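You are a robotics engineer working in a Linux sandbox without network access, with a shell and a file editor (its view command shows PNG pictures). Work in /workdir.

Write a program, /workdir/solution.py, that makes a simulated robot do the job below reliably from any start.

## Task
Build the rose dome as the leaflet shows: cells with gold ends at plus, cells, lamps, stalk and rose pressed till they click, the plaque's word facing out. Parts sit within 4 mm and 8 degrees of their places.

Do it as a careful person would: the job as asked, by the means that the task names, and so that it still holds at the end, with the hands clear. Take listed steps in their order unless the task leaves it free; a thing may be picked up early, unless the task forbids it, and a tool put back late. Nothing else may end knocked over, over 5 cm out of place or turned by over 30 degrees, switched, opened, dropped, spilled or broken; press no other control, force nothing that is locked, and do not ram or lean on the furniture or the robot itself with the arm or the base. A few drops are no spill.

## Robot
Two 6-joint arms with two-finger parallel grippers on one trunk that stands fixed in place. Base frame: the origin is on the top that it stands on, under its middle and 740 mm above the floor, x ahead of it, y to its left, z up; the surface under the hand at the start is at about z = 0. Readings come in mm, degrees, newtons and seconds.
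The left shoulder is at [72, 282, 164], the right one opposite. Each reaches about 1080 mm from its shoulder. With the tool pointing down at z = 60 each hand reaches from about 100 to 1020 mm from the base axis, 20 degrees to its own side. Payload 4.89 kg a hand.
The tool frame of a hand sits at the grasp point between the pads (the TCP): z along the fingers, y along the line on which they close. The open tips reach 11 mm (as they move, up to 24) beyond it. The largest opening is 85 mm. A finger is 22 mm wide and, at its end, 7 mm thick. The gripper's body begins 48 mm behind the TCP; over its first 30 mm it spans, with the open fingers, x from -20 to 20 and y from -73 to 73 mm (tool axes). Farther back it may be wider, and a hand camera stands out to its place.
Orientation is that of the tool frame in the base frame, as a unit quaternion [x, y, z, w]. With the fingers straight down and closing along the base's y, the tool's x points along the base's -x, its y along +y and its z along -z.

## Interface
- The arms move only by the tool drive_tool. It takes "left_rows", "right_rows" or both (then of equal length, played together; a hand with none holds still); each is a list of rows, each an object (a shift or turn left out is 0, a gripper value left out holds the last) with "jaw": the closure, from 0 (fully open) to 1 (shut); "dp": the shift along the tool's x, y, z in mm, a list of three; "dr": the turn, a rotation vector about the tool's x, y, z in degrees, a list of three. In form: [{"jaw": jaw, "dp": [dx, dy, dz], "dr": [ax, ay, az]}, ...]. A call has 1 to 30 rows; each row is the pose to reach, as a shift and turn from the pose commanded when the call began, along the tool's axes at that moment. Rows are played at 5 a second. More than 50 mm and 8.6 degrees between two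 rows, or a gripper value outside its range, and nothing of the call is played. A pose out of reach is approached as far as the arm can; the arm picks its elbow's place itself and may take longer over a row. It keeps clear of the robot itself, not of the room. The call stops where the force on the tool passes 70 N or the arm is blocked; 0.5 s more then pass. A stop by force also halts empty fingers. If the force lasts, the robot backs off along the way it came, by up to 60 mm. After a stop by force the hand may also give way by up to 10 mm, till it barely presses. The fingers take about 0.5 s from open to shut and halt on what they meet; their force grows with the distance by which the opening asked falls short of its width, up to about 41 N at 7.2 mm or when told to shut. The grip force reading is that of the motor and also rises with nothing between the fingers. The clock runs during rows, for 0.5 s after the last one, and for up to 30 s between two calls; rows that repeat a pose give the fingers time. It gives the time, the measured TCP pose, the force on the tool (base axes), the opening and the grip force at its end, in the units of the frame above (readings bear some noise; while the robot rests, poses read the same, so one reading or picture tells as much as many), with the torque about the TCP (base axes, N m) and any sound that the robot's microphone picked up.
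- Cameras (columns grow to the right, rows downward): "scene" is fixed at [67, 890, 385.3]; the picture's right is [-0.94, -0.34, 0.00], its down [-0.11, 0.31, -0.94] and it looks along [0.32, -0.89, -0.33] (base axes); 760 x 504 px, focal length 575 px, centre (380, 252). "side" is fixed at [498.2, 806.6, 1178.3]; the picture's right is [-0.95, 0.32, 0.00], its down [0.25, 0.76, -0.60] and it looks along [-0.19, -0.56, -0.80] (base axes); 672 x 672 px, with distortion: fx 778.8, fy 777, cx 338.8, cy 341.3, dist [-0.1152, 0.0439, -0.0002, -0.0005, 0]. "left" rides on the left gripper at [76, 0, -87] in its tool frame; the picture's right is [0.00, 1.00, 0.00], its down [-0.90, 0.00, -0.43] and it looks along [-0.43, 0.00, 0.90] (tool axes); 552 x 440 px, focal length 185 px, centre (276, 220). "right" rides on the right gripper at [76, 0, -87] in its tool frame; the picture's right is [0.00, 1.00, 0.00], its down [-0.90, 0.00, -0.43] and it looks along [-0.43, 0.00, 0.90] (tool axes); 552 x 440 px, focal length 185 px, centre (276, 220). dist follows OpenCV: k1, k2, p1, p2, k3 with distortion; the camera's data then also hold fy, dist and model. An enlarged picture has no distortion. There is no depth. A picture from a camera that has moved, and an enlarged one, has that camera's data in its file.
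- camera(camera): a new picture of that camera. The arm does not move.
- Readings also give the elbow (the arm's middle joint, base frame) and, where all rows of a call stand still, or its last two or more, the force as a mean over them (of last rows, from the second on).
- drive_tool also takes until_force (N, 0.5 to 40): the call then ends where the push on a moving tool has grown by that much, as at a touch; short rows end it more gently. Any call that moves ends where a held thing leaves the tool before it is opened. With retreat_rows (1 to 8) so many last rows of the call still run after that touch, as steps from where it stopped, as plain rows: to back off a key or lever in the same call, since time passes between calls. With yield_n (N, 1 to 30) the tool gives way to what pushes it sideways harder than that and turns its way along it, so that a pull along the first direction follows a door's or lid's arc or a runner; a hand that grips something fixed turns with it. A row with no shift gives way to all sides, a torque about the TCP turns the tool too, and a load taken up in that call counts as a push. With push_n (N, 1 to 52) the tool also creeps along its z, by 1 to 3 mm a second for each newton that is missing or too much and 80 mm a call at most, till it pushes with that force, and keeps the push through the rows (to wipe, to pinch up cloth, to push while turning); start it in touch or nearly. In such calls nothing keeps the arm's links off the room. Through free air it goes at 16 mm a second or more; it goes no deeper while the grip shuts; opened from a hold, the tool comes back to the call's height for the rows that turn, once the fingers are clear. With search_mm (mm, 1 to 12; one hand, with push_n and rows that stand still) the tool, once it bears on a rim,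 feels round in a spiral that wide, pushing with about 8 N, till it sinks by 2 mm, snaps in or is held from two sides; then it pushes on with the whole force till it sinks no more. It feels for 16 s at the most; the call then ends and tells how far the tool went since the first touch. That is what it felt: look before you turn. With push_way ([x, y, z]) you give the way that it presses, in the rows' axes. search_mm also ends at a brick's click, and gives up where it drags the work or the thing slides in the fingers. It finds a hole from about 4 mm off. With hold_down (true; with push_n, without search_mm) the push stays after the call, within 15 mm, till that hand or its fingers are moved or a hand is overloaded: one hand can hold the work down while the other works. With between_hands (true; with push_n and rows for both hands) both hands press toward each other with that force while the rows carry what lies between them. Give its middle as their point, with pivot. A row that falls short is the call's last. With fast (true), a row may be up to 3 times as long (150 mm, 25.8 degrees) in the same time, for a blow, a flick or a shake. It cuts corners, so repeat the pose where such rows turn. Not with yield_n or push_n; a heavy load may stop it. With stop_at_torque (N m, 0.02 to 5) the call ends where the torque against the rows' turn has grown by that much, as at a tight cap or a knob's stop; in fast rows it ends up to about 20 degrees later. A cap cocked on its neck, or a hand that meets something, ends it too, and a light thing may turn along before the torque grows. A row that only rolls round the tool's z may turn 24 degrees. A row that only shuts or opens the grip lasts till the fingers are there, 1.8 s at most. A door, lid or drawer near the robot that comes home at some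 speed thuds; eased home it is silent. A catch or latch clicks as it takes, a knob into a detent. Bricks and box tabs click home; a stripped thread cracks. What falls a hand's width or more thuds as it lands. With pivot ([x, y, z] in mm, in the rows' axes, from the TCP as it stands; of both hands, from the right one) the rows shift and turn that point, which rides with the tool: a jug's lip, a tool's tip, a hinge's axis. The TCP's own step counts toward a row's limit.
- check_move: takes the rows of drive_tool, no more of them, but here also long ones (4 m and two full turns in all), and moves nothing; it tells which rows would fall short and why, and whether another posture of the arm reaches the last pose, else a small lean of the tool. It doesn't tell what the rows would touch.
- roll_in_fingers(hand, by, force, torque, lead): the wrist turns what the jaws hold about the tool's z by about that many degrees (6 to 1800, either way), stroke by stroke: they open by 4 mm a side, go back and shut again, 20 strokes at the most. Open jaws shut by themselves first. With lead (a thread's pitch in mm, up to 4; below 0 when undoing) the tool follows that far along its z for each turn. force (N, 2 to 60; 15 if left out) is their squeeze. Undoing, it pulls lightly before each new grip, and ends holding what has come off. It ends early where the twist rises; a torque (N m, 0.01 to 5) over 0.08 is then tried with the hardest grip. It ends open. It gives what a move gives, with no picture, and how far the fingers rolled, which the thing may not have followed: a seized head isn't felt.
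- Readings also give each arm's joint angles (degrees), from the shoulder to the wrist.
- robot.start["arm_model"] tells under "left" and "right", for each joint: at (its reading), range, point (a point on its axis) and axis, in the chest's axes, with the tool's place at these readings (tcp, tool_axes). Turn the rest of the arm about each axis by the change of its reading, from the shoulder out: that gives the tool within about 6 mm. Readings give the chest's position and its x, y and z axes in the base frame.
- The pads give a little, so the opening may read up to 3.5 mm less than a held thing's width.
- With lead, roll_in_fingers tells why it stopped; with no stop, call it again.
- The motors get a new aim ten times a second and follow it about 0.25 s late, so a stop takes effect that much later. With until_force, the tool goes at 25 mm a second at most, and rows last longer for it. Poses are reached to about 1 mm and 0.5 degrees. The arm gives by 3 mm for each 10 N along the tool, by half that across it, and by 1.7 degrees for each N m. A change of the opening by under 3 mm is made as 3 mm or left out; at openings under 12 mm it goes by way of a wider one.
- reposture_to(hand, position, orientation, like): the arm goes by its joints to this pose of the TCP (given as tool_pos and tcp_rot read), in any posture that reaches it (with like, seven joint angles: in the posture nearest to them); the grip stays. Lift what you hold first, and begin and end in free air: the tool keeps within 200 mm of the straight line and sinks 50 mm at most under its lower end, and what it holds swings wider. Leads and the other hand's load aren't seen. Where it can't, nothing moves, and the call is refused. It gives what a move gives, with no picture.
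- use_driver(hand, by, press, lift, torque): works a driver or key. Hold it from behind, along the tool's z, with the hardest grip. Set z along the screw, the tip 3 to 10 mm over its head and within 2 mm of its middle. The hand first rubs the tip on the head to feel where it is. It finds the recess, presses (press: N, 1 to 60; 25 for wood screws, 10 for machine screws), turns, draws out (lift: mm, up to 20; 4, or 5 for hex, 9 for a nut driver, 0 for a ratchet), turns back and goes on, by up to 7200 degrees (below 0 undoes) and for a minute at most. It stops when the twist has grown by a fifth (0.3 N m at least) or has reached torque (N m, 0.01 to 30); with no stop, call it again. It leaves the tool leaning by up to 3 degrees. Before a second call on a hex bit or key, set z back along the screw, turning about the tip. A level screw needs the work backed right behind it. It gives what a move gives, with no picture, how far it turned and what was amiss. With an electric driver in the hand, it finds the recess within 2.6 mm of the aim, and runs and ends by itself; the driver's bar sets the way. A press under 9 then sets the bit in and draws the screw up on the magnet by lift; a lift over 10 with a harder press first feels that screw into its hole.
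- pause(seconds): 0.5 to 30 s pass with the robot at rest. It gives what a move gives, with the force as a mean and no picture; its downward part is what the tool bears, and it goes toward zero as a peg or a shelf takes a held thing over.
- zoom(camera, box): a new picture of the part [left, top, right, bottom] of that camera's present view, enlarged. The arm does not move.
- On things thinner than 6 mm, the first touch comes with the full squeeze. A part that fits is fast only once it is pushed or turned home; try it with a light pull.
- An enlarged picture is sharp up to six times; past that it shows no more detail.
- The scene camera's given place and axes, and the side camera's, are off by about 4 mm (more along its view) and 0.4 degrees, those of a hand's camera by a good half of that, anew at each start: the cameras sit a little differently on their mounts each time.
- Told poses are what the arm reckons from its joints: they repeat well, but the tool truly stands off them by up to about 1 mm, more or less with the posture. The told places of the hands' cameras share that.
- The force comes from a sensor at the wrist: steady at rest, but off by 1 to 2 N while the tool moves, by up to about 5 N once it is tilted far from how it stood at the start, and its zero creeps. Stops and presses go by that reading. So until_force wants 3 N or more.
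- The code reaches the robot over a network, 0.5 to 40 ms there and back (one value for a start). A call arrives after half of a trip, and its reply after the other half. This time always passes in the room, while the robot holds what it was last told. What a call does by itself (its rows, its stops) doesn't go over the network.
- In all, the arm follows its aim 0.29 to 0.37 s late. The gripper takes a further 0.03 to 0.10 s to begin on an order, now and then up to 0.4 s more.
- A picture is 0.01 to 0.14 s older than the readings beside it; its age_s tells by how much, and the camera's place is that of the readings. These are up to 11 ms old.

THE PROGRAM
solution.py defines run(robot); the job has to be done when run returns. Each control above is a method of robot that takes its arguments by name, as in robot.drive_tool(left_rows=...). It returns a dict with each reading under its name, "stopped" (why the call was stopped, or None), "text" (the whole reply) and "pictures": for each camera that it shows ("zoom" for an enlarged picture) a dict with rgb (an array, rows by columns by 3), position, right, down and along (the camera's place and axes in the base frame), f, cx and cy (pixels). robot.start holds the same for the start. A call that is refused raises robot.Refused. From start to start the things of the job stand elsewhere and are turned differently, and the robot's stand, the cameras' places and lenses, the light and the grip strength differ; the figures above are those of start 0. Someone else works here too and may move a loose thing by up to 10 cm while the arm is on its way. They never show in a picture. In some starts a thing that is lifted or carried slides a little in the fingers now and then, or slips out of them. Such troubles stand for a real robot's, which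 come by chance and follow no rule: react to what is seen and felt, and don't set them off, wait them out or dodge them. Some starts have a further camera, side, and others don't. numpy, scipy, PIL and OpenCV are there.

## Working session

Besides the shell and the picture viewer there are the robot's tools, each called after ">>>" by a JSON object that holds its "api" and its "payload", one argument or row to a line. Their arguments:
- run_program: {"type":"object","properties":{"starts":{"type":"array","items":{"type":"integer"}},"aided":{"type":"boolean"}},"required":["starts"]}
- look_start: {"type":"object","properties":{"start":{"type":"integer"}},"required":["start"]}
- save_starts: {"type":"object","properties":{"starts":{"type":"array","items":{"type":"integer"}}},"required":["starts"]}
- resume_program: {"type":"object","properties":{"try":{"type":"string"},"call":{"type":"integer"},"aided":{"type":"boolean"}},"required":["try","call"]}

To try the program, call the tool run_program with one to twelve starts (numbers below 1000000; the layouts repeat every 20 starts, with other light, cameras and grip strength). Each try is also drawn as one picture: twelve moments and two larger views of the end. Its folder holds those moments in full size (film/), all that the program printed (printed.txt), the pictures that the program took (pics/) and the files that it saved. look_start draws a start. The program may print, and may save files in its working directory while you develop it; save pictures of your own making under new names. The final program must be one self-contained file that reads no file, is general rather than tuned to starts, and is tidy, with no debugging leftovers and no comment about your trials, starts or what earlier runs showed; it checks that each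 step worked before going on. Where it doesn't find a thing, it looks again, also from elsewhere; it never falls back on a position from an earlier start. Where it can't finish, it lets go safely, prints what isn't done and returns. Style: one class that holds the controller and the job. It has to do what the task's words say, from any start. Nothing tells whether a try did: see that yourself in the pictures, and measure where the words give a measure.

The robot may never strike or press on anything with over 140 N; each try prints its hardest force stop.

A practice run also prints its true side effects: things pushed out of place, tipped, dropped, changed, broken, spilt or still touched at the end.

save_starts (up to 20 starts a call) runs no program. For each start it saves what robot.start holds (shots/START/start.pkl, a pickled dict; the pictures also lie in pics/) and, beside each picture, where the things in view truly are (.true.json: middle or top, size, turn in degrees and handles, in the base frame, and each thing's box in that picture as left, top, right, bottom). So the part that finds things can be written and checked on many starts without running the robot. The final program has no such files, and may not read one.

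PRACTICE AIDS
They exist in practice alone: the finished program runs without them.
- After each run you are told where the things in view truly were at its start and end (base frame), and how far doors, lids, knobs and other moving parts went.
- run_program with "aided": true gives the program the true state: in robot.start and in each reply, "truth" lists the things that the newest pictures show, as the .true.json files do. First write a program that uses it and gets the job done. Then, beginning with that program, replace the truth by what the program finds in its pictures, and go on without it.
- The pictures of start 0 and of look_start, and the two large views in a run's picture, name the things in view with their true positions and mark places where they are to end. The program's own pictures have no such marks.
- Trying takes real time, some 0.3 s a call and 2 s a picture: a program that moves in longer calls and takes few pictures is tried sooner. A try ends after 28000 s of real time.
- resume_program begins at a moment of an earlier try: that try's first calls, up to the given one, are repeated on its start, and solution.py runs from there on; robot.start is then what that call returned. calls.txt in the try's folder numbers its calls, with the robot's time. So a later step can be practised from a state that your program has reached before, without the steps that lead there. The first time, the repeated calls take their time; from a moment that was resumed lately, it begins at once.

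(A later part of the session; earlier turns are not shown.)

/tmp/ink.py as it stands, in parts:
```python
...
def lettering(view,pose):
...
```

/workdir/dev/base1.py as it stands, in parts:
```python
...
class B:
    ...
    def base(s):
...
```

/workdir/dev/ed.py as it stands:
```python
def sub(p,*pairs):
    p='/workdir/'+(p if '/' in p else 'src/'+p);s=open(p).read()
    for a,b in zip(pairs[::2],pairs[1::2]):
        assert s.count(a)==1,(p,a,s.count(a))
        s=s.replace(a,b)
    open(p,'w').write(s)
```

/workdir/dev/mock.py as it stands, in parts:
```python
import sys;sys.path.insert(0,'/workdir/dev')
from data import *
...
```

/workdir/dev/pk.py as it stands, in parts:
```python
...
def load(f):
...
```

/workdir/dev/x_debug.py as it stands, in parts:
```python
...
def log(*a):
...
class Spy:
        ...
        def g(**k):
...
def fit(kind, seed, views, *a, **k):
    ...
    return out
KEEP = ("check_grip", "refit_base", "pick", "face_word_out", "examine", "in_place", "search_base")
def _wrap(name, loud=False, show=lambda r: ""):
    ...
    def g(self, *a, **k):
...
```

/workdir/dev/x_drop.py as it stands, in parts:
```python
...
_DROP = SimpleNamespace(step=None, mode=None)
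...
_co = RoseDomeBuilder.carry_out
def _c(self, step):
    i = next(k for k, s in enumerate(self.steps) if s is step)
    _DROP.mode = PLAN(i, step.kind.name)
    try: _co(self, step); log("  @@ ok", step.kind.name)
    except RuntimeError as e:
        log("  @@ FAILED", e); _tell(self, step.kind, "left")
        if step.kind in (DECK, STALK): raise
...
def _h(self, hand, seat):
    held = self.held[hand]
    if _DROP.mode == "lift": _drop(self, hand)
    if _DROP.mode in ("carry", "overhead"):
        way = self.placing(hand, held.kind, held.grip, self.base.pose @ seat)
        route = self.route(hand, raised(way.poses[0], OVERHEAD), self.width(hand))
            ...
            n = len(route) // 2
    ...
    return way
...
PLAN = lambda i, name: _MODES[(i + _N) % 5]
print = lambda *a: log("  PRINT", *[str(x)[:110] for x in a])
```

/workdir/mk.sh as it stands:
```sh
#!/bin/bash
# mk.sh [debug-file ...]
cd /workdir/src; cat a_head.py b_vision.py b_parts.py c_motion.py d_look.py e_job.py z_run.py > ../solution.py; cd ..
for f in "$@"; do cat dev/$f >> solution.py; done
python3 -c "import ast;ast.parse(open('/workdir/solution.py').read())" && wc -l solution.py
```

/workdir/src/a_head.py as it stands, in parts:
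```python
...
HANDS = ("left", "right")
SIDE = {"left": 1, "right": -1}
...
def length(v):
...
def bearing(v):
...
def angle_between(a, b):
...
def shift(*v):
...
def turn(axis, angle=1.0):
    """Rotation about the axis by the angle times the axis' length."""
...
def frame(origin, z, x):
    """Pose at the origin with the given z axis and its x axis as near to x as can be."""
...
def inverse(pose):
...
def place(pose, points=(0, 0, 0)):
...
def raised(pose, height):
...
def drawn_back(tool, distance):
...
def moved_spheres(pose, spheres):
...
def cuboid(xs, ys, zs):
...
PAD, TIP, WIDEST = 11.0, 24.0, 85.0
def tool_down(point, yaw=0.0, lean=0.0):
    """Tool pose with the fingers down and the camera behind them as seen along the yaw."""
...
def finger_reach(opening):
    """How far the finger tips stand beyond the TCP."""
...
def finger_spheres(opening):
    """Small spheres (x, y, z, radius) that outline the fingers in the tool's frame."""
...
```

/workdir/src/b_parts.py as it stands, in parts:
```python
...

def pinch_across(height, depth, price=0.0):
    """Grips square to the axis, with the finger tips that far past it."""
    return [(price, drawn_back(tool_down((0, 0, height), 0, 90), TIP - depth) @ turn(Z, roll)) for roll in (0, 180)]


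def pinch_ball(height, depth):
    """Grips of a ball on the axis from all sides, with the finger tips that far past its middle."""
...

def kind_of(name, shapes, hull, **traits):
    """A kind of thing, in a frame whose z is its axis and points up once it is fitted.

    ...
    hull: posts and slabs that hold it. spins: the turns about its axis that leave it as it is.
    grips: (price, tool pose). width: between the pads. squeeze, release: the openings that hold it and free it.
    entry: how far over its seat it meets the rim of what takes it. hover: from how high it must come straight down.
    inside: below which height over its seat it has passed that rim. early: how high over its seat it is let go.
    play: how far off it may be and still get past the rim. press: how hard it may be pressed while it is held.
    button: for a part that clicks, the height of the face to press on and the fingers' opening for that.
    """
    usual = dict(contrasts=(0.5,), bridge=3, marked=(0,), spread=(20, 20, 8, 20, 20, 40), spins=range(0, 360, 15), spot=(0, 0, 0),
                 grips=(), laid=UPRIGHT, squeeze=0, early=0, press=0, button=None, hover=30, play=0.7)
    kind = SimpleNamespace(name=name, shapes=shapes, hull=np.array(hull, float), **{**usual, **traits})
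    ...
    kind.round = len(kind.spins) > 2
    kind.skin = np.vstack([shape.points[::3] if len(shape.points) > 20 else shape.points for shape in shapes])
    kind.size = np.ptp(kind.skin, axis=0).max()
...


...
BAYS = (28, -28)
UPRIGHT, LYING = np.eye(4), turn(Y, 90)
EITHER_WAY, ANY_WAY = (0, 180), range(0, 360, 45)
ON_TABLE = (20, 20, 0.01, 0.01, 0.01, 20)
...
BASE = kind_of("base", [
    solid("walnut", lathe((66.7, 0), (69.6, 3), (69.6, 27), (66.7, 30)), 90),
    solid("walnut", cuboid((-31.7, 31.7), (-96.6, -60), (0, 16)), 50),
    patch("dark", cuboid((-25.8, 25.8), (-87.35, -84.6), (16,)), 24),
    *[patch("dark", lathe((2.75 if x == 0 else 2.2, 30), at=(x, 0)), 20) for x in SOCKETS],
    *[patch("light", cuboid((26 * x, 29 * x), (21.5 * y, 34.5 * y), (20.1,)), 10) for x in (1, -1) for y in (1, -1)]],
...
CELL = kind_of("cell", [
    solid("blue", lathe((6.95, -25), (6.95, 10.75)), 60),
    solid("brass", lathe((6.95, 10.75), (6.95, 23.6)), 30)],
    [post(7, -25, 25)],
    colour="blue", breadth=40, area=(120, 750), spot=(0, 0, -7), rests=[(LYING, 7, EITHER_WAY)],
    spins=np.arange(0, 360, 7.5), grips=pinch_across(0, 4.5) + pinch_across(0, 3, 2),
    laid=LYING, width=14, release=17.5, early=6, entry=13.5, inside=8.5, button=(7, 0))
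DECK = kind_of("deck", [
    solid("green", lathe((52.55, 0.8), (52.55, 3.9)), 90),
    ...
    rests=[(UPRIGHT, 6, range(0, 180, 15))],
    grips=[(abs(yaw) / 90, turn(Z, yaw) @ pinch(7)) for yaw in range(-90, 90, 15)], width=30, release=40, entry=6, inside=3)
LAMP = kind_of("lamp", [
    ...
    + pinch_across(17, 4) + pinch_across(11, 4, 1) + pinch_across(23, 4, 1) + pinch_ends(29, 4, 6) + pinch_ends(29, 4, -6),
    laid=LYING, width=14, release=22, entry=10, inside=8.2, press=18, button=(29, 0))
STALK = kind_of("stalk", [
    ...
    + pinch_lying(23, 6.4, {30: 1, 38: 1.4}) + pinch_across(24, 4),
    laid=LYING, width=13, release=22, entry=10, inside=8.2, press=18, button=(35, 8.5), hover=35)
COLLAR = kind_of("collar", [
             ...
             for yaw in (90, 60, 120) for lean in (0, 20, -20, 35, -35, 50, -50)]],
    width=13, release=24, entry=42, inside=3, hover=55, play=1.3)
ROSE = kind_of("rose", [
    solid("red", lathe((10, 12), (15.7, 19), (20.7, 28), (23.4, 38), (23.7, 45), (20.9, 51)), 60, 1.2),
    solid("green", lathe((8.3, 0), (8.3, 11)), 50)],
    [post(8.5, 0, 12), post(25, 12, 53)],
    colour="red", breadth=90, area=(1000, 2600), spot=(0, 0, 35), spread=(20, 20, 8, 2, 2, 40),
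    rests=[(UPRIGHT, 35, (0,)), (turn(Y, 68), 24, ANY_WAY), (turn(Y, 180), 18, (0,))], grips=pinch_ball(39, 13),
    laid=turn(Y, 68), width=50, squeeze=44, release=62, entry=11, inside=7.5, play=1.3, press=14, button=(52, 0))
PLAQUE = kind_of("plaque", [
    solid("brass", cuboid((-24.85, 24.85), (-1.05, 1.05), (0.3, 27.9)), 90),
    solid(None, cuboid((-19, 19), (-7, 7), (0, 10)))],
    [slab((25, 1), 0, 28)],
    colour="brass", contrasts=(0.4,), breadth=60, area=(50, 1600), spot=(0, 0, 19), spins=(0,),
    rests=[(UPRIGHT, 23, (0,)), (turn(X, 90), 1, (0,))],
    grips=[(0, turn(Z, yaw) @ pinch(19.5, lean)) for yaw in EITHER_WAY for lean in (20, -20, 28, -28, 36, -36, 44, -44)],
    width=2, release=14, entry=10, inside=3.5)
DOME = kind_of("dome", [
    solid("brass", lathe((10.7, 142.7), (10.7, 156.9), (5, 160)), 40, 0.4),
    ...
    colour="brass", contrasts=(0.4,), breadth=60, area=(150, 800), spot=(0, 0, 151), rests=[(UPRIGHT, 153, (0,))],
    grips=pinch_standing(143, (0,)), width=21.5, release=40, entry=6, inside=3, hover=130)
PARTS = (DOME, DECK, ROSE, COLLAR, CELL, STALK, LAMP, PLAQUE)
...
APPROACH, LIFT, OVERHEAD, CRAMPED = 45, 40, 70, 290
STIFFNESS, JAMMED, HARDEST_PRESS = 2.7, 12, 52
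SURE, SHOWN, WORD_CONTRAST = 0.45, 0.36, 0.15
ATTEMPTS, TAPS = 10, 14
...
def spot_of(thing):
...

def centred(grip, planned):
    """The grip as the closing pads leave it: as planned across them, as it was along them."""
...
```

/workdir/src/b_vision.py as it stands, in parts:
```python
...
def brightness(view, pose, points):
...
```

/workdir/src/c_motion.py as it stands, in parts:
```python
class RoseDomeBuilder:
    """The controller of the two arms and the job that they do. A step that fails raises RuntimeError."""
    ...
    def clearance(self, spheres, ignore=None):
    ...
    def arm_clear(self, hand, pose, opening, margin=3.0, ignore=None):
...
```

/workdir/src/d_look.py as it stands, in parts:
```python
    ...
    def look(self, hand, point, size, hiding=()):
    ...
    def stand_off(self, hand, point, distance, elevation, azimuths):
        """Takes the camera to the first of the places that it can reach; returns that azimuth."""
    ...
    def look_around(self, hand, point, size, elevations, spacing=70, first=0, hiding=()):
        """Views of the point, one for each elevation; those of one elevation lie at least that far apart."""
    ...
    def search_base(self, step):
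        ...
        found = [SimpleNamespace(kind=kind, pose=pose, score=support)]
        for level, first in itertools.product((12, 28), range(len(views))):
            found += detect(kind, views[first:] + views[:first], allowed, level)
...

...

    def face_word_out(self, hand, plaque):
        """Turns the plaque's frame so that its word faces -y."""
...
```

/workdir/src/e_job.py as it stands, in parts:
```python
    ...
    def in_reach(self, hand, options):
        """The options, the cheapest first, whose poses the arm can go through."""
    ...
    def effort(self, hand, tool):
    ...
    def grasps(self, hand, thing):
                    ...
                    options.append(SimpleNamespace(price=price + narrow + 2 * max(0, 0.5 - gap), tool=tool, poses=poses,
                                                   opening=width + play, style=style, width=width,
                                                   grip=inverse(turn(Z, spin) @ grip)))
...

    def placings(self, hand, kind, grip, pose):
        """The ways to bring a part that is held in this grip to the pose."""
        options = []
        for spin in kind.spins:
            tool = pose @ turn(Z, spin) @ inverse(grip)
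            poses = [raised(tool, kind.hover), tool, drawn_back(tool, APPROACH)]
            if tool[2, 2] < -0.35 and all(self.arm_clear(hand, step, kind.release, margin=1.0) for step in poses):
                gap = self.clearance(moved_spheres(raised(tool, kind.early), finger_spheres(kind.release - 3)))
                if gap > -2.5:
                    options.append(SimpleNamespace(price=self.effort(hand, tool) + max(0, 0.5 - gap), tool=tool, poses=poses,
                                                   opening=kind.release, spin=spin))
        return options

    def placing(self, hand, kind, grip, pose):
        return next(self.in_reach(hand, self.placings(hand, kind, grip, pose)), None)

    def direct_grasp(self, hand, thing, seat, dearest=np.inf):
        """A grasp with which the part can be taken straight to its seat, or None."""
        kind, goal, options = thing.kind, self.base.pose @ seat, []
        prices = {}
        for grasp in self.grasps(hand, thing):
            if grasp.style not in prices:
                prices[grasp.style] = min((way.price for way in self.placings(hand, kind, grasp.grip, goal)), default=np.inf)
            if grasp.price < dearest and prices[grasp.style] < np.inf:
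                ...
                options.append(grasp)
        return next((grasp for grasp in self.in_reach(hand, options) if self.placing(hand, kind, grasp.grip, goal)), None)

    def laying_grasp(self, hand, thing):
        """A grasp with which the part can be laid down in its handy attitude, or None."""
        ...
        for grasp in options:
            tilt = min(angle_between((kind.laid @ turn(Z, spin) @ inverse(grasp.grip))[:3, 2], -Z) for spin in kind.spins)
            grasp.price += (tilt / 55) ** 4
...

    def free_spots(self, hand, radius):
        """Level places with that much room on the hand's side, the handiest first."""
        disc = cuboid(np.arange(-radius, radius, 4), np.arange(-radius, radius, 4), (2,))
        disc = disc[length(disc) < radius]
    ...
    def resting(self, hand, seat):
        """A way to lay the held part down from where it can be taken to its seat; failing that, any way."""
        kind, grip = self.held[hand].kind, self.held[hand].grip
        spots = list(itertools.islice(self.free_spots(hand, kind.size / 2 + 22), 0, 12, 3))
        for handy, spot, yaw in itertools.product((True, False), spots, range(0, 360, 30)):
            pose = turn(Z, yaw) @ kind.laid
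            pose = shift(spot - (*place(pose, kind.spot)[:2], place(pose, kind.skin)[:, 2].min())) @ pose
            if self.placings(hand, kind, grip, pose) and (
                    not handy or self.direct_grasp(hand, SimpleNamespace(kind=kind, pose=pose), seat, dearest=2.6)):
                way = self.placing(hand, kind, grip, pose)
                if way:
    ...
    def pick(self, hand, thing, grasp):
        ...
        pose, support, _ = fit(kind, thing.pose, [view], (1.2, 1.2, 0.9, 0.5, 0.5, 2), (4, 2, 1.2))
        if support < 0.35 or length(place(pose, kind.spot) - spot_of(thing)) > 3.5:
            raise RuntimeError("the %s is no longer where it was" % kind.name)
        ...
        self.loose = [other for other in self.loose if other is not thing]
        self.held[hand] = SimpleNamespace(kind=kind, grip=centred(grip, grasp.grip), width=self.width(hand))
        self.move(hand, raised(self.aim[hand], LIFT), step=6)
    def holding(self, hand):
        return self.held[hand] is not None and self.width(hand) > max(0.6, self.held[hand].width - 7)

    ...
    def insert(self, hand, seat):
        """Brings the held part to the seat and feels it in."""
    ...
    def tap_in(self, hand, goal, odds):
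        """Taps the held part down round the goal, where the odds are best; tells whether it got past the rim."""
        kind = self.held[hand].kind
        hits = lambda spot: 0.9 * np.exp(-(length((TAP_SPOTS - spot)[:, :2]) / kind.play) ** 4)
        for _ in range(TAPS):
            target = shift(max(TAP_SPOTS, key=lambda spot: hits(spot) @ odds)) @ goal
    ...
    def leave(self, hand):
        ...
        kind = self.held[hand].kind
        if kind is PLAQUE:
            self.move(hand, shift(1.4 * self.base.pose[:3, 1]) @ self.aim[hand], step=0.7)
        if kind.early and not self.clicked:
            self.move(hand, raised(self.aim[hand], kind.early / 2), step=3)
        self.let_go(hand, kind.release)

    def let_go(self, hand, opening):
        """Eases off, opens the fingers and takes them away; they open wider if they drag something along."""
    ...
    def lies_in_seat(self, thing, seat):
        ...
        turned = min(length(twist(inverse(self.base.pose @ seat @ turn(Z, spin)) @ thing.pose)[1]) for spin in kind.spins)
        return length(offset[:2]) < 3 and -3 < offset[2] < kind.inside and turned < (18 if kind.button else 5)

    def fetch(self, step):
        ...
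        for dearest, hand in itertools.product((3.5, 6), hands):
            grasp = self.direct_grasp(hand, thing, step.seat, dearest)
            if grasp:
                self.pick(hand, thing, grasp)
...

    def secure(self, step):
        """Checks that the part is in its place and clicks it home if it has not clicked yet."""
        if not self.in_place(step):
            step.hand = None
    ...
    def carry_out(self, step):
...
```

```bash
cd /workdir && cp -r src src_bak3 && cat > /tmp/e1.py <<'E'
import sys; sys.path.insert(0,'/workdir/dev')
from ed import sub
sub('b_parts.py',
'''def kind_of(name''','''def pinch_plate(size, height, slant, depth):
    """Grips of a plate by its two ends, slanting from its top edge, with a corner of the pads that far past its middle."""
    tool = turn(X, slant) @ tool_down((0, 0, 0), 90)
    corners = place(tool, cuboid((-PAD, PAD), (0,), (finger_reach(size),)))
    tool = shift((0, depth, height) - corners[corners[:, 1].argmax()]) @ tool
    return [(1.5, turn(Z, face) @ tool @ turn(Z, roll), size) for face in EITHER_WAY for roll in EITHER_WAY]


def kind_of(name''',
'''    grips: (price, tool pose). width: between the pads. squeeze, release: the openings that hold it and free it.
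''','''    grips: (price, tool pose). width: between the pads. squeeze: the opening that holds it. release: how much wider frees it.
    laid: the attitudes in which to lay it down, the handiest first.
''',
'''    button: for a part that clicks, the height of the face to press on and the fingers' opening for that.
''','''    button: for a part that clicks, the height of the face to press on and the fingers' opening for that.
    slant: how far askew it may lie in its place and still be left there or pressed home.
''',
'''grips=(), laid=UPRIGHT, squeeze=0, early=0, press=0, button=None, hover=30, play=0.7)''',
'''grips=(), laid=(UPRIGHT,), squeeze=0, early=0, press=0, button=None, hover=30, play=0.7, slant=5)''',
'''else shape.points for shape in shapes])''','''else shape.points for shape in shapes if shape.colour])''',
'''    spins=np.arange(0, 360, 7.5), grips=pinch_across(0, 4.5) + pinch_across(0, 3, 2),
    laid=LYING, width=14, release=17.5, early=6, entry=13.5, inside=8.5, button=(7, 0))''',
'''    spins=np.arange(0, 360, 7.5),
    grips=pinch_across(0, 4.5) + pinch_across(0, 3, 2) + [grip for at in (-14, -8, 8, 14) for grip in pinch_across(at, 2.5, 4)],
    laid=(LYING,), width=14, release=3.5, early=6, entry=13.5, inside=8.5, button=(7, 0), slant=8)''',
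'width=30, release=40,','width=30, release=10,',
'laid=LYING, width=14, release=22, entry=10, inside=8.2, press=18, button=(29, 0))','laid=(LYING,), width=14, release=8, entry=10, inside=8.2, press=18, button=(29, 0), slant=18)',
'laid=LYING, width=13, release=22, entry=10, inside=8.2, press=18, button=(35, 8.5), hover=35)','laid=(LYING,), width=13, release=12, entry=10, inside=8.2, press=18, button=(35, 8.5), hover=35, slant=18)',
'width=13, release=24, entry=42','width=13, release=11, entry=42',
'''spot=(0, 0, 35), spread=(20, 20, 8, 2, 2, 40),
    rests=[(UPRIGHT, 35, (0,)), (turn(Y, 68), 24, ANY_WAY), (turn(Y, 180), 18, (0,))], grips=pinch_ball(39, 13),
    laid=turn(Y, 68), width=50, squeeze=44, release=62, entry=11, inside=7.5, play=1.3, press=14, button=(52, 0))''',
'''spot=(0, 0, 35), spread=(20, 20, 8, 15, 15, 40),
    rests=[(UPRIGHT, 35, (0,)), (turn(Y, 30), 33, ANY_WAY), (turn(Y, 72), 24, ANY_WAY), (turn(Y, 180), 18, (0,))],
    grips=pinch_ball(39, 13), laid=(UPRIGHT, turn(Y, 72)),
    width=50, squeeze=44, release=12, entry=11, inside=7.5, play=1.3, press=14, button=(52, 0), slant=18)''',
'''    rests=[(UPRIGHT, 23, (0,)), (turn(X, 90), 1, (0,))],''','''    rests=[(UPRIGHT, 23, (0,)), (turn(X, 45), 14, EITHER_WAY), (turn(X, 90), 1, (0,))],''',
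'''-36, 44, -44)],
    width=2, release=14, entry=10''','''-36, 44, -44)]
    + [grip for slant in (35, 45, 55) for depth in (2.5, 6) for grip in pinch_plate(50, 24.5, slant, depth)],
    laid=(turn(X, -90), turn(X, -20)), width=2, release=12, entry=10''',
'width=21.5, release=40,','width=21.5, release=18.5,',
'SURE, SHOWN, WORD_CONTRAST = 0.45, 0.36, 0.15','SURE, SHOWN, WORD_CONTRAST = 0.45, 0.36, 0.11',
'''def centred(grip''','''def lettering(view, plaque):
    """How sharply the brightness changes along the line of the word, for a plaque at this pose."""
    line = np.mean([brightness(view, plaque, cuboid(np.arange(-19, 19.1, 0.5), (-1,), (z,))) for z in (18, 19, 20)], axis=0)
    return np.median(abs(line[3:] - line[:-3]))


def centred(grip''')
s=open('/workdir/src/d_look.py').read()
s=s[:s.index('    def face_word_out')]+'''    def view_of_face(self, hand, face):
        """A view of the side of the plaque that points to -y at this pose, or None."""
        spot, outward = place(face, PLAQUE.spot), -face[:3, 1]
        azimuths = [bearing(-outward) + aside for aside in (0, 20, -20, 40, -40, 55, -55)]
        if outward[2] > 0.5:
            return next(iter(self.look_around(hand, spot, 80, (90,))), None)
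        if outward[2] > -0.3 and any(self.stand_off(hand, spot, 180, level, azimuths) is not None for level in (45, 58, 68)):
            return self.look(hand, spot, 80)
        return None

    def read_word(self, hand, plaque):
        """Turns the plaque's frame so that its word is upright and faces -y; tells whether the word itself was seen."""
        guesses = []
        for face in sorted((plaque.pose @ turn(Z, spin) for spin in EITHER_WAY), key=lambda face: -face[0, 1]):
            view = self.view_of_face(hand, face)
            pose, support, _ = fit(PLAQUE, face, [view], (1, 1, 1, 1, 1, 1)) if view else (face, 0, None)
            if support > SHOWN:
                guesses += [(lettering(view, pose @ flip), face @ flip) for flip in (UPRIGHT, shift(0, 0, 28) @ turn(Y, 180))]
            else:
                guesses += [(WORD_CONTRAST, face)]
            contrast, plaque.pose = max(guesses, key=lambda guess: guess[0])
            if contrast > WORD_CONTRAST:
                return True
        if len(guesses) == 2:
            raise RuntimeError("neither face of the plaque can be seen")
        return False

    def surely_posed(self, hand, thing):
        """Whether the part's attitude is known well enough to take it straight to its place."""
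        standing = angle_between(thing.pose[:3, 2], Z) < 12
        if thing.kind is PLAQUE:
            return self.read_word(hand, thing) or standing
        return thing.kind is not ROSE or standing
'''
open('/workdir/src/d_look.py','w').write(s)
sub('d_look.py','itertools.product((12, 28), range','itertools.product((12, 28, 55), range')
sub('e_job.py',
'''opening=width + play, style=style, width=width,''','''opening=width + play, style=style, kind=kind, width=width,''',
'''    def placings(self, hand, kind, grip, pose):
        """The ways to bring a part that is held in this grip to the pose."""
        options = []
        for spin in kind.spins:
            tool = pose @ turn(Z, spin) @ inverse(grip)
            poses = [raised(tool, kind.hover), tool, drawn_back(tool, APPROACH)]
            if tool[2, 2] < -0.35 and all(self.arm_clear(hand, step, kind.release, margin=1.0) for step in poses):
                gap = self.clearance(moved_spheres(raised(tool, kind.early), finger_spheres(kind.release - 3)))
                if gap > -2.5:
                    options.append(SimpleNamespace(price=self.effort(hand, tool) + max(0, 0.5 - gap), tool=tool, poses=poses,
                                                   opening=kind.release, spin=spin))
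        return options

    def placing(self, hand, kind, grip, pose):
        return next(self.in_reach(hand, self.placings(hand, kind, grip, pose)), None)
''','''    def placings(self, hand, hold, pose, ignore=None):
        """The ways to bring a part that is held like this to the pose."""
        kind, opening, options = hold.kind, hold.width + hold.kind.release, []
        for spin in kind.spins:
            tool = pose @ turn(Z, spin) @ inverse(hold.grip)
            poses = [raised(tool, kind.hover), tool, drawn_back(tool, APPROACH)]
            if tool[2, 2] < -0.35 and all(self.arm_clear(hand, step, opening, 1.0, ignore) for step in poses):
                gap = self.clearance(moved_spheres(raised(tool, kind.early), finger_spheres(opening - 3)), ignore)
                if gap > -2.5:
                    options.append(SimpleNamespace(price=self.effort(hand, tool) + max(0, 0.5 - gap), tool=tool, poses=poses,
                                                   opening=opening, spin=spin))
        return options

    def placing(self, hand, hold, pose, ignore=None):
        return next(self.in_reach(hand, self.placings(hand, hold, pose, ignore)), None)
''',
'''        kind, goal, options = thing.kind, self.base.pose @ seat, []
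        prices = {}
''','''        goal, prices, options = self.base.pose @ seat, {}, []
''',
'self.placings(hand, kind, grasp.grip, goal))','self.placings(hand, grasp, goal, thing))',
'self.placing(hand, kind, grasp.grip, goal))','self.placing(hand, grasp, goal, thing))',
'(kind.laid @ turn(Z, spin)','(kind.laid[0] @ turn(Z, spin)',
'''        kind, grip = self.held[hand].kind, self.held[hand].grip
        spots''','''        held, kind = self.held[hand], self.held[hand].kind
        spots''',
'''        for handy, spot, yaw in itertools.product((True, False), spots, range(0, 360, 30)):
            pose = turn(Z, yaw) @ kind.laid
''','''        for attitude, handy, spot, yaw in itertools.product(kind.laid, (True, False), spots, range(0, 360, 30)):
            pose = turn(Z, yaw) @ attitude
''',
'if self.placings(hand, kind, grip, pose) and (','if self.placings(hand, held, pose) and (',
'seat, dearest=2.6)):','seat, kind.handy)):',
'way = self.placing(hand, kind, grip, pose)','way = self.placing(hand, held, pose)',
'if support < 0.35 or','if support < 0.22 or',
'grip=centred(grip, grasp.grip), width=self.width(hand))','grip=centred(grip, grasp.grip), width=grasp.width)',
'''        return self.held[hand] is not None and self.width(hand) > max(0.6, self.held[hand].width - 7)''',
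'''        held = self.held[hand]
        return held is not None and self.width(hand) > max(held.kind.squeeze + 0.6, held.width - 7)''',
'way = self.placing(hand, held.kind, held.grip, self.base.pose @ seat)','way = self.placing(hand, held, self.base.pose @ seat)',
'''        kind = self.held[hand].kind
        if kind is PLAQUE:
            self.move''','''        kind, width = self.held[hand].kind, self.held[hand].width
        if kind is PLAQUE:
            self.move''',
'self.let_go(hand, kind.release)','self.let_go(hand, width + kind.release)',
'turned < (18 if kind.button else 5)','turned < kind.slant',
'''        if kind is PLAQUE:
            self.face_word_out(hands[0], thing)
        if self.lies_in_seat(thing, step.seat):''','''        if step.begun and length((spot_of(thing) - place(self.base.pose))[:2]) > 100:
            step.begun = False
            return self.look_back()
        sure = self.surely_posed(hands[0], thing)
        if self.lies_in_seat(thing, step.seat):''',
'''            grasp = self.direct_grasp(hand, thing, step.seat, dearest)
''','''            grasp = sure and self.direct_grasp(hand, thing, step.seat, dearest)
''',
'''    def secure(self, step):
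        """Checks that the part is in its place and clicks it home if it has not clicked yet."""
''','''    def look_back(self):
        """After a mishap: makes sure that the part fitted last, unless it has clicked home, has not been knocked askew."""
        for step in [step for step in self.steps if step.done][-1:]:
            if not step.kind.button:
                step.done = False
                self.carry_out(step)

    def secure(self, step):
        """Checks that the part is in its place and clicks it home if it has not clicked yet."""
''')
sub('b_parts.py','play=0.7, slant=5)','play=0.7, slant=5, handy=2.6)','laid=(turn(X, -90), turn(X, -20)), width=2','laid=(turn(X, -90), turn(X, -20)), handy=4, width=2',
'the handiest first.\n','the handiest first. handy: the price under which a grasp counts as easy.\n')
sub('dev/x_drop.py','self.placing(hand, held.kind, held.grip, self.base.pose @ seat)','self.placing(hand, held, self.base.pose @ seat)',
'''    _DROP.mode = PLAN(i, step.kind.name)
''','''    if getattr(step, "seen", False): log("  @@ look back", step.kind.name); return _co(self, step)
    step.seen = True
    _DROP.mode = PLAN(i, step.kind.name)
''')
sub('dev/x_debug.py','"face_word_out"','"read_word"')
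E
python3 /tmp/e1.py && ./mk.sh x_debug.py x_drop.py && cat > /tmp/t3.py <<'E'
import pickle,glob,time
exec(''.join(open('/workdir/src/'+f).read() for f in 'a_head.py b_vision.py b_parts.py c_motion.py d_look.py e_job.py'.split()))
np.set_printoptions(precision=1,suppress=True,linewidth=200)
st=pickle.load(open(sorted(glob.glob('/workdir/shots/*/start.pkl'))[0],'rb'))
def mk(bx=320,by=50,yaw=-90,done=0):
    b=RoseDomeBuilder(SimpleNamespace(start=st,Refused=Exception,check_move=lambda **k:dict(text="every row is in reach")))
    b.park=lambda h:True
    b.aim={h:tool_down((340,270*SIDE[h],450)) for h in HANDS}
    b.leaflet=shift(560,0,0); b.base=SimpleNamespace(kind=BASE,pose=shift(bx,by,0)@turn(Z,yaw))
    for s in b.steps[:done]: s.hand='left'
    return b
def show(b,t,seat):
    b.loose=[t];out=[]
    for h in HANDS:
        t0=time.time();g=b.direct_grasp(h,t,seat,6);l=b.laying_grasp(h,t)
        f=lambda g: g and 'p%.1f st%d w%d op%d tilt%.0f'%(g.price,g.style,g.width,g.opening,angle_between(g.tool[:3,2],-Z))
        out.append('%s D[%s] L[%s] %.1fs'%(h[0],f(g),f(l),time.time()-t0))
    return ' | '.join(out)
if __name__=='__main__':
  for yaw in (-90,-70,-110):
    b=mk(yaw=yaw)
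    for dy in (-1,0,1):
      for a in (15,-15):
        t=SimpleNamespace(kind=CELL,pose=b.base.pose@shift(0,28+dy,19.4)@turn(Y,a)@frame((0,0,0),X,-Z))
        print('cell',yaw,dy,a,show(b,t,b.steps[0].seat))
    b=mk(yaw=yaw,done=8);seat=b.steps[8].seat
    for name,p in (('lean',shift(3,-75,25.5)@turn(X,-45)),('leanback',shift(3,-75,25.5)@turn(X,-45)@turn(Z,180)),('leanflip',shift(3,-75,25.5)@turn(X,-45)@turn(Y,180)),('flat',shift(0,-115,1)@turn(X,-90)),('flat2',shift(0,-115,1)@turn(X,90)),('flat3',shift(0,-115,1)@turn(Z,180)@turn(X,-90)),('flat4',shift(-130,-15,1)@turn(Z,90)@turn(X,-90))):
        t=SimpleNamespace(kind=PLAQUE,pose=b.base.pose@p@shift(0,0,-14))
        print('plaque',yaw,name,show(b,t,seat))
E
python3 /tmp/t3.py
```

```text
1652 solution.py
cell -90 -1 15 l D[None] L[None] 0.7s | r D[None] L[None] 0.8s
cell -90 -1 -15 l D[None] L[None] 0.8s | r D[None] L[None] 0.8s
cell -90 0 15 l D[None] L[p12.1 st4 w14 op18 tilt15] 0.9s | r D[None] L[p12.1 st5 w14 op18 tilt15] 0.9s
cell -90 0 -15 l D[None] L[p12.1 st10 w14 op18 tilt15] 0.8s | r D[None] L[p12.0 st11 w14 op18 tilt15] 0.8s
cell -90 1 15 l D[None] L[p10.2 st4 w14 op18 tilt15] 0.9s | r D[None] L[p10.2 st5 w14 op18 tilt15] 0.9s
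cell -90 1 -15 l D[None] L[p10.2 st10 w14 op18 tilt15] 0.8s | r D[None] L[p10.1 st11 w14 op18 tilt15] 0.8s
plaque -90 lean l D[p3.1 st28 w50 op62 tilt0] L[p2.2 st36 w50 op62 tilt10] 0.2s | r D[p3.2 st28 w50 op62 tilt0] L[p2.2 st36 w50 op62 tilt10] 0.2s
plaque -90 leanback l D[None] L[p38.0 st30 w50 op62 tilt0] 0.1s | r D[None] L[p38.1 st30 w50 op62 tilt0] 0.1s
plaque -90 leanflip l D[None] L[None] 0.0s | r D[None] L[None] 0.0s
plaque -90 flat l D[None] L[None] 0.0s | r D[None] L[None] 0.0s
plaque -90 flat2 l D[None] L[p31.2 st18 w50 op62 tilt55] 0.1s | r D[None] L[p31.2 st18 w50 op62 tilt55] 0.1s
plaque -90 flat3 l D[p4.8 st32 w50 op62 tilt35] L[p2.9 st33 w50 op62 tilt35] 0.2s | r D[p4.8 st32 w50 op62 tilt35] L[p2.9 st33 w50 op62 tilt35] 0.2s
plaque -90 flat4 l D[None] L[None] 0.0s | r D[p4.3 st32 w50 op62 tilt35] L[p2.7 st32 w50 op62 tilt35] 0.3s
cell -70 -1 15 l D[None] L[None] 0.8s | r D[None] L[None] 0.8s
cell -70 -1 -15 l D[None] L[None] 0.8s | r D[None] L[None] 0.8s
cell -70 0 15 l D[None] L[p12.0 st4 w14 op18 tilt15] 0.9s | r D[None] L[p12.2 st5 w14 op18 tilt15] 0.9s
cell -70 0 -15 l D[None] L[p12.0 st10 w14 op18 tilt15] 0.9s | r D[None] L[p12.1 st11 w14 op18 tilt15] 0.9s
cell -70 1 15 l D[None] L[p10.1 st4 w14 op18 tilt15] 0.8s | r D[None] L[p10.3 st5 w14 op18 tilt15] 0.9s
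cell -70 1 -15 l D[None] L[p10.1 st10 w14 op18 tilt15] 0.9s | r D[None] L[p10.2 st11 w14 op18 tilt15] 0.9s
plaque -70 lean l D[p3.4 st28 w50 op62 tilt0] L[p2.3 st36 w50 op62 tilt10] 0.3s | r D[p2.9 st28 w50 op62 tilt0] L[p2.1 st36 w50 op62 tilt10] 0.2s
plaque -70 leanback l D[None] L[p38.1 st30 w50 op62 tilt0] 0.1s | r D[None] L[p38.0 st30 w50 op62 tilt0] 0.1s
plaque -70 leanflip l D[None] L[None] 0.0s | r D[None] L[None] 0.0s
plaque -70 flat l D[None] L[None] 0.0s | r D[None] L[None] 0.0s
plaque -70 flat2 l D[None] L[p31.0 st18 w50 op62 tilt55] 0.1s | r D[None] L[p31.3 st18 w50 op62 tilt55] 0.1s
plaque -70 flat3 l D[p4.7 st33 w50 op62 tilt35] L[p3.0 st32 w50 op62 tilt35] 0.3s | r D[p4.8 st32 w50 op62 tilt35] L[p2.8 st33 w50 op62 tilt35] 0.2s
plaque -70 flat4 l D[None] L[None] 0.0s | r D[p4.2 st32 w50 op62 tilt35] L[p2.7 st32 w50 op62 tilt35] 0.3s
cell -110 -1 15 l D[None] L[None] 0.8s | r D[None] L[None] 0.8s
cell -110 -1 -15 l D[None] L[None] 0.8s | r D[None] L[None] 0.8s
cell -110 0 15 l D[None] L[p12.2 st4 w14 op18 tilt15] 0.9s | r D[None] L[p12.0 st5 w14 op18 tilt15] 0.8s
cell -110 0 -15 l D[None] L[p12.2 st10 w14 op18 tilt15] 0.9s | r D[None] L[p12.0 st11 w14 op18 tilt15] 0.8s
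cell -110 1 15 l D[None] L[p10.3 st4 w14 op18 tilt15] 0.8s | r D[None] L[p10.1 st5 w14 op18 tilt15] 0.8s
cell -110 1 -15 l D[None] L[p10.3 st10 w14 op18 tilt15] 0.8s | r D[None] L[p10.0 st11 w14 op18 tilt15] 0.8s
plaque -110 lean l D[p2.8 st28 w50 op62 tilt0] L[p2.0 st36 w50 op62 tilt10] 0.2s | r D[p3.4 st28 w50 op62 tilt0] L[p2.3 st36 w50 op62 tilt10] 0.4s
plaque -110 leanback l D[None] L[p37.9 st30 w50 op62 tilt0] 0.1s | r D[None] L[p38.2 st30 w50 op62 tilt0] 0.2s
plaque -110 leanflip l D[None] L[None] 0.0s | r D[None] L[None] 0.0s
plaque -110 flat l D[None] L[None] 0.0s | r D[None] L[None] 0.0s
plaque -110 flat2 l D[None] L[p50.9 st35 w50 op62 tilt35] 0.1s | r D[None] L[p31.0 st18 w50 op62 tilt55] 0.1s
plaque -110 flat3 l D[None] L[p2.7 st33 w50 op62 tilt35] 0.1s | r D[p4.7 st33 w50 op62 tilt35] L[p3.0 st32 w50 op62 tilt35] 0.4s
plaque -110 flat4 l D[p4.5 st24 w50 op62 tilt45] L[p2.8 st32 w50 op62 tilt35] 0.2s | r D[p4.5 st32 w50 op62 tilt35] L[p2.6 st32 w50 op62 tilt35] 0.2s
```

```bash
cd /workdir && cat > /tmp/e2.py <<'E'
import sys; sys.path.insert(0,'/workdir/dev')
from ed import sub
sub('b_parts.py',
'''def pinch_across(height, depth, price=0.0):
    """Grips square to the axis, with the finger tips that far past it."""
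    return [(price, drawn_back(tool_down((0, 0, height), 0, 90), TIP - depth) @ turn(Z, roll)) for roll in (0, 180)]
''','''def pinch_across(height, depth, price=0.0, lean=90):
    """Grips from beside the axis, with the finger tips that far past it."""
    return [(price, drawn_back(tool_down((0, 0, height), 0, lean), TIP - depth) @ turn(Z, roll)) for roll in EITHER_WAY]
''',
'''    grips=pinch_across(0, 4.5) + pinch_across(0, 3, 2) + [grip for at in (-14, -8, 8, 14) for grip in pinch_across(at, 2.5, 4)],''',
'''    grips=pinch_across(0, 4.5) + pinch_across(0, 3, 2)
    + [grip for at in (-18, -14, 14, 18) for grip in pinch_across(at, 2, 4, 90 - 15 * np.sign(at))],''',
'''    """Grips of a plate by its two ends, slanting from its top edge, with a corner of the pads that far past its middle."""''',
'''    """Grips of a plate by its two ends, slanting from a long edge, with a corner of the pads that far past its middle."""''',
'''    return [(1.5, turn(Z, face) @ tool @ turn(Z, roll), size) for face in EITHER_WAY for roll in EITHER_WAY]''',
'''    return [(1.5, flip @ turn(Z, face) @ tool @ turn(Z, roll), size)
            for flip, face, roll in itertools.product((UPRIGHT, HEAD_DOWN), EITHER_WAY, EITHER_WAY)]''',
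'UPRIGHT, LYING = np.eye(4), turn(Y, 90)','UPRIGHT, LYING = np.eye(4), turn(Y, 90)\nHEAD_DOWN = shift(0, 0, 28) @ turn(Y, 180)',
'laid=(turn(X, -90), turn(X, -20)), handy=4,','laid=(turn(X, -90), turn(X, -20), turn(X, -160)), handy=3.5,')
sub('d_look.py','(UPRIGHT, shift(0, 0, 28) @ turn(Y, 180))','(UPRIGHT, HEAD_DOWN)')
E
python3 /tmp/e2.py && python3 /tmp/t3.py | head -13
```

```text
cell -90 -1 15 l D[None] L[p8.1 st6 w14 op21 tilt7] 0.9s | r D[None] L[p8.0 st5 w14 op18 tilt7] 0.9s
cell -90 -1 -15 l D[None] L[p8.0 st10 w14 op18 tilt7] 0.9s | r D[None] L[p8.0 st9 w14 op21 tilt7] 1.0s
cell -90 0 15 l D[None] L[p7.5 st4 w14 op21 tilt7] 1.0s | r D[None] L[p7.4 st5 w14 op21 tilt7] 1.0s
cell -90 0 -15 l D[None] L[p7.5 st10 w14 op21 tilt7] 1.0s | r D[None] L[p7.4 st11 w14 op21 tilt7] 1.0s
cell -90 1 15 l D[None] L[p6.4 st4 w14 op21 tilt7] 1.0s | r D[None] L[p6.4 st5 w14 op21 tilt7] 1.0s
cell -90 1 -15 l D[None] L[p6.4 st10 w14 op21 tilt7] 1.0s | r D[None] L[p6.4 st11 w14 op21 tilt7] 1.0s
plaque -90 lean l D[p3.1 st40 w50 op62 tilt0] L[p2.2 st56 w50 op62 tilt10] 0.2s | r D[p3.2 st40 w50 op62 tilt0] L[p2.2 st56 w50 op62 tilt10] 0.3s
plaque -90 leanback l D[None] L[p38.0 st42 w50 op62 tilt0] 0.1s | r D[None] L[p38.1 st42 w50 op62 tilt0] 0.1s
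plaque -90 leanflip l D[None] L[p2.2 st60 w50 op62 tilt10] 0.1s | r D[None] L[p2.2 st60 w50 op62 tilt10] 0.1s
plaque -90 flat l D[None] L[p2.9 st53 w50 op62 tilt35] 0.1s | r D[None] L[p2.9 st53 w50 op62 tilt35] 0.1s
plaque -90 flat2 l D[None] L[p31.2 st18 w50 op62 tilt55] 0.2s | r D[None] L[p31.2 st18 w50 op62 tilt55] 0.2s
plaque -90 flat3 l D[p4.8 st48 w50 op62 tilt35] L[p2.9 st49 w50 op62 tilt35] 0.2s | r D[p4.8 st48 w50 op62 tilt35] L[p2.9 st49 w50 op62 tilt35] 0.3s
plaque -90 flat4 l D[None] L[None] 0.0s | r D[p4.3 st48 w50 op62 tilt35] L[p2.7 st48 w50 op62 tilt35] 0.3s
```

```bash
cd /workdir && cat > /tmp/e3.py <<'E'
import sys; sys.path.insert(0,'/workdir/dev')
from ed import sub
sub('b_parts.py',
'''def pinch_plate(size, height, slant, depth):
    """Grips of a plate by its two ends,''','''def pinch_plaque(slant, depth):
    """Grips of the plaque by its two ends,''',
'(finger_reach(size),)))\n    tool = shift((0, depth, height)','(finger_reach(50),)))\n    tool = shift((0, depth, 24.5)',
'turn(Z, roll), size)\n            for flip','turn(Z, roll), 50)\n            for flip',
'pinch_plate(50, 24.5, slant, depth)','pinch_plaque(slant, depth)')
E
python3 /tmp/e3.py && ./mk.sh x_debug.py x_drop.py && mkdir -p /tmp/w_start1 && cd /tmp/w_start1 && python3 -c "exec(open('/workdir/solution.py').read())"
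```

```text
1655 solution.py
```

>>> {"api": "run_program", "payload": {
  "starts": [81,88,89,90,96,97],
  "aided": true
}}

```text
start 81: the program ran to its end; ended at 1784 s after 1429 calls; force stops 0; side effects: none; picture: runs/045_start81/film.png
truly, at the start (base frame, mm): dome base middle [354.0, 51.0, 15.0], turned 114.0 degrees; moss deck middle [514.0, 370.0, 17.0], turned -87.0 degrees; rose leaf collar middle [343.0, -262.0, 17.0], turned -92.0 degrees; brass plaque middle [263.0, -265.0, 22.0], turned -92.0 degrees; clear dome middle [471.0, -268.0, 88.0], turned -132.0 degrees; battery cell middle [256.0, 410.0, 15.0], turned -96.0 degrees; battery cell middle [246.0, 320.0, 15.0], turned -96.0 degrees; lamp plug middle [356.0, 414.0, 15.0], turned -137.0 degrees; lamp plug middle [337.0, 262.0, 15.0], turned 119.0 degrees; rose stalk middle [346.0, -152.0, 48.0], turned -92.0 degrees; velvet rose head middle [126.0, -207.0, 27.0], turned -137.0 degrees; rose dome leaflet middle [640.0, 66.0, 133.0], turned -89.0 degrees; rose dome trimmings board middle [369.0, -228.0, 11.0], turned -92.0 degrees; rose dome parts board middle [359.0, 353.0, 10.0], turned -96.0 degrees
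truly, at the end (base frame, mm): dome base middle [354.0, 51.0, 15.0], turned 114.0 degrees; moss deck middle [343.0, 45.0, 33.0], turned 114.0 degrees; rose leaf collar middle [341.0, 44.0, 63.0], turned -66.0 degrees; brass plaque middle [415.0, 81.0, 24.0], turned 116.0 degrees; clear dome middle [341.0, 45.0, 104.0], turned -96.0 degrees; battery cell middle [367.0, 57.0, 13.0], turned 114.0 degrees; battery cell middle [316.0, 34.0, 13.0], turned 113.0 degrees; lamp plug middle [327.0, 78.0, 35.0], turned 67.0 degrees; lamp plug middle [356.0, 13.0, 35.0], turned -28.0 degrees; rose stalk middle [341.0, 44.0, 58.0], turned -98.0 degrees; velvet rose head middle [339.0, 42.0, 112.0], turned -136.0 degrees

start 88: the program ran to its end; ended at 3023 s after 2409 calls; force stops 3, the hardest at 86 N; side effects: none; picture: runs/045_start88/film.png
truly, at the start (base frame, mm): dome base middle [371.0, 34.0, 15.0], turned -151.0 degrees; moss deck middle [400.0, 458.0, 17.0], turned -98.0 degrees; rose leaf collar middle [285.0, -358.0, 17.0], turned 36.0 degrees; brass plaque middle [250.0, -288.0, 22.0], turned -84.0 degrees; clear dome middle [427.0, -187.0, 88.0], turned 79.0 degrees; battery cell middle [252.0, 410.0, 15.0], turned -98.0 degrees; battery cell middle [239.0, 321.0, 15.0], turned -98.0 degrees; lamp plug middle [341.0, 254.0, 15.0], turned 84.0 degrees; lamp plug middle [324.0, 196.0, 7.0], turned -170.0 degrees; rose stalk middle [318.0, -165.0, 48.0], turned -84.0 degrees; velvet rose head middle [201.0, -204.0, 35.0], turned -177.0 degrees; rose dome leaflet middle [635.0, 55.0, 133.0], turned -90.0 degrees; rose dome parts board middle [353.0, 350.0, 10.0], turned -98.0 degrees; rose dome trimmings board middle [350.0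, -237.0, 11.0], turned -84.0 degrees
truly, at the end (base frame, mm): dome base middle [408.0, 67.0, 15.0], turned 179.0 degrees; moss deck middle [408.0, 53.0, 33.0], turned 178.0 degrees; rose leaf collar middle [377.0, 101.0, 36.0], turned -82.0 degrees; brass plaque middle [380.0, 310.0, 9.0], turned -1.0 degrees; clear dome middle [401.0, 401.0, 88.0], turned 97.0 degrees; battery cell middle [407.0, 25.0, 14.0], turned 179.0 degrees; battery cell middle [408.0, 81.0, 14.0], turned 179.0 degrees; lamp plug middle [372.0, 54.0, 35.0], turned -63.0 degrees; lamp plug middle [443.0, 53.0, 36.0], turned 10.0 degrees; rose stalk middle [408.0, 55.0, 57.0], turned -37.0 degrees; velvet rose head middle [408.0, 57.0, 112.0], turned -91.0 degrees

start 89: the program ran to its end; ended at 1486 s after 1191 calls; force stops 0; side effects: none; picture: runs/045_start89/film.png
truly, at the start (base frame, mm): dome base middle [321.0, 94.0, 15.0], turned 178.0 degrees; moss deck middle [365.0, 374.0, 17.0], turned -173.0 degrees; rose leaf collar middle [437.0, -81.0, 17.0], turned -17.0 degrees; brass plaque middle [259.0, -220.0, 22.0], turned -90.0 degrees; clear dome middle [477.0, -195.0, 88.0], turned -12.0 degrees; battery cell middle [212.0, 407.0, 15.0], turned -81.0 degrees; battery cell middle [226.0, 318.0, 15.0], turned -81.0 degrees; lamp plug middle [483.0, 338.0, 15.0], turned 163.0 degrees; lamp plug middle [352.0, 266.0, 15.0], turned 48.0 degrees; rose stalk middle [339.0, -105.0, 48.0], turned -90.0 degrees; velvet rose head middle [95.0, -63.0, 27.0], turned 130.0 degrees; rose dome trimmings board middle [364.0, -180.0, 11.0], turned -90.0 degrees; rose dome leaflet middle [635.0, 105.0, 133.0], turned -90.0 degrees; rose dome parts board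 middle [327.0, 379.0, 10.0], turned -81.0 degrees
truly, at the end (base frame, mm): dome base middle [320.0, 93.0, 15.0], turned 178.0 degrees; moss deck middle [320.0, 79.0, 33.0], turned 179.0 degrees; rose leaf collar middle [437.0, -81.0, 17.0], turned -17.0 degrees; brass plaque middle [259.0, -220.0, 22.0], turned -90.0 degrees; clear dome middle [477.0, -195.0, 88.0], turned -12.0 degrees; battery cell middle [319.0, 51.0, 14.0], turned 178.0 degrees; battery cell middle [321.0, 107.0, 14.0], turned 178.0 degrees; lamp plug middle [356.0, 78.0, 35.0], turned 86.0 degrees; lamp plug middle [284.0, 81.0, 35.0], turned -131.0 degrees; rose stalk middle [291.0, 61.0, 43.0], turned -47.0 degrees; velvet rose head middle [95.0, -63.0, 27.0], turned 130.0 degrees

start 90: the program ran to its end; ended at 1607 s after 1322 calls; force stops 6, the hardest at 81 N; side effects: none; picture: runs/045_start90/film.png
truly, at the start (base frame, mm): dome base middle [267.0, 10.0, 15.0], turned -80.0 degrees; moss deck middle [388.0, 341.0, 17.0], turned -166.0 degrees; rose leaf collar middle [285.0, -397.0, 17.0], turned -177.0 degrees; brass plaque middle [230.0, -305.0, 22.0], turned -102.0 degrees; clear dome middle [429.0, -292.0, 88.0], turned 5.0 degrees; battery cell middle [211.0, 339.0, 15.0], turned -91.0 degrees; battery cell middle [209.0, 249.0, 15.0], turned -91.0 degrees; lamp plug middle [392.0, 257.0, 15.0], turned 72.0 degrees; lamp plug middle [329.0, 248.0, 15.0], turned -71.0 degrees; rose stalk middle [332.0, -209.0, 48.0], turned -102.0 degrees; velvet rose head middle [122.0, -194.0, 27.0], turned 147.0 degrees; rose dome leaflet middle [631.0, 34.0, 133.0], turned -89.0 degrees; rose dome trimmings board middle [341.0, -288.0, 11.0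], turned -102.0 degrees; rose dome parts board middle [319.0, 292.0, 10.0], turned -91.0 degrees
truly, at the end (base frame, mm): dome base middle [266.0, 10.0, 15.0], turned -80.0 degrees; moss deck middle [279.0, 12.0, 33.0], turned 100.0 degrees; rose leaf collar middle [285.0, -397.0, 17.0], turned -177.0 degrees; brass plaque middle [230.0, -305.0, 22.0], turned -102.0 degrees; clear dome middle [429.0, -292.0, 88.0], turned 5.0 degrees; battery cell middle [306.0, 17.0, 13.0], turned -80.0 degrees; battery cell middle [251.0, 8.0, 13.0], turned -81.0 degrees; lamp plug middle [272.0, 48.0, 35.0], turned 75.0 degrees; lamp plug middle [288.0, -20.0, 45.0], turned -96.0 degrees; rose stalk middle [270.0, -1.0, 61.0], turned -58.0 degrees; velvet rose head middle [122.0, -194.0, 27.0], turned 147.0 degrees

start 96: the program ran to its end; ended at 1768 s after 1473 calls; force stops 0; side effects: none; picture: runs/045_start96/film.png
truly, at the start (base frame, mm): dome base middle [390.0, -59.0, 15.0], turned 71.0 degrees; moss deck middle [446.0, 266.0, 17.0], turned -154.0 degrees; rose leaf collar middle [439.0, -235.0, 17.0], turned -145.0 degrees; brass plaque middle [255.0, -379.0, 22.0], turned -91.0 degrees; clear dome middle [441.0, -378.0, 88.0], turned 164.0 degrees; battery cell middle [255.0, 279.0, 15.0], turned -91.0 degrees; battery cell middle [253.0, 189.0, 15.0], turned -91.0 degrees; lamp plug middle [329.0, 320.0, 15.0], turned 81.0 degrees; lamp plug middle [296.0, 334.0, 15.0], turned -8.0 degrees; rose stalk middle [337.0, -266.0, 48.0], turned -91.0 degrees; velvet rose head middle [248.0, -237.0, 35.0], turned -26.0 degrees; rose dome trimmings board middle [361.0, -341.0, 11.0], turned -91.0 degrees; rose dome leaflet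 middle [636.0, -72.0, 133.0], turned -90.0 degrees; rose dome parts board middle [363.0, 232.0, 10.0], turned -91.0 degrees
truly, at the end (base frame, mm): dome base middle [388.0, -59.0, 15.0], turned 71.0 degrees; moss deck middle [376.0, -55.0, 33.0], turned 71.0 degrees; rose leaf collar middle [375.0, -54.0, 64.0], turned -109.0 degrees; brass plaque middle [263.0, -144.0, 1.0], turned 30.0 degrees; clear dome middle [376.0, -53.0, 104.0], turned -153.0 degrees; battery cell middle [402.0, -64.0, 14.0], turned 72.0 degrees; battery cell middle [349.0, -45.0, 14.0], turned 71.0 degrees; lamp plug middle [363.0, -89.0, 36.0], turned 84.0 degrees; lamp plug middle [387.0, -20.0, 35.0], turned -61.0 degrees; rose stalk middle [375.0, -54.0, 58.0], turned -72.0 degrees; velvet rose head middle [375.0, -54.0, 112.0], turned -72.0 degrees

start 97: the program ran to its end; ended at 1622 s after 1299 calls; force stops 0; side effects: none; picture: runs/045_start97/film.png
truly, at the start (base frame, mm): dome base middle [320.0, 58.0, 15.0], turned 37.0 degrees; moss deck middle [388.0, 254.0, 17.0], turned 95.0 degrees; rose leaf collar middle [317.0, -357.0, 15.0], turned 105.0 degrees; clear dome middle [457.0, -247.0, 88.0], turned 85.0 degrees; battery cell middle [248.0, 412.0, 15.0], turned -97.0 degrees; battery cell middle [237.0, 323.0, 15.0], turned -97.0 degrees; lamp plug middle [390.0, 362.0, 15.0], turned -122.0 degrees; lamp plug middle [281.0, 405.0, 15.0], turned -129.0 degrees; rose stalk middle [335.0, -155.0, 48.0], turned -90.0 degrees; velvet rose head middle [166.0, -188.0, 27.0], turned 20.0 degrees; rose dome leaflet middle [637.0, 20.0, 133.0], turned -90.0 degrees; rose dome trimmings board middle [360.0, -230.0, 11.0], turned -90.0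 degrees; rose dome parts board middle [350.0, 354.0, 10.0], turned -97.0 degrees
truly, at the end (base frame, mm): dome base middle [319.0, 58.0, 15.0], turned 38.0 degrees; moss deck middle [311.0, 68.0, 33.0], turned -142.0 degrees; rose leaf collar middle [365.0, -275.0, 18.0], turned 53.0 degrees; brass plaque middle [363.0, -1.0, 20.0], turned 38.0 degrees; clear dome middle [310.0, 68.0, 104.0], turned 129.0 degrees; battery cell middle [328.0, 46.0, 14.0], turned 38.0 degrees; battery cell middle [293.0, 91.0, 13.0], turned 37.0 degrees; lamp plug middle [282.0, 46.0, 35.0], turned 160.0 degrees; lamp plug middle [339.0, 90.0, 35.0], turned 50.0 degrees; rose stalk middle [311.0, 68.0, 57.0], turned -45.0 degrees; velvet rose head middle [310.0, 69.0, 112.0], turned -14.0 degrees
```

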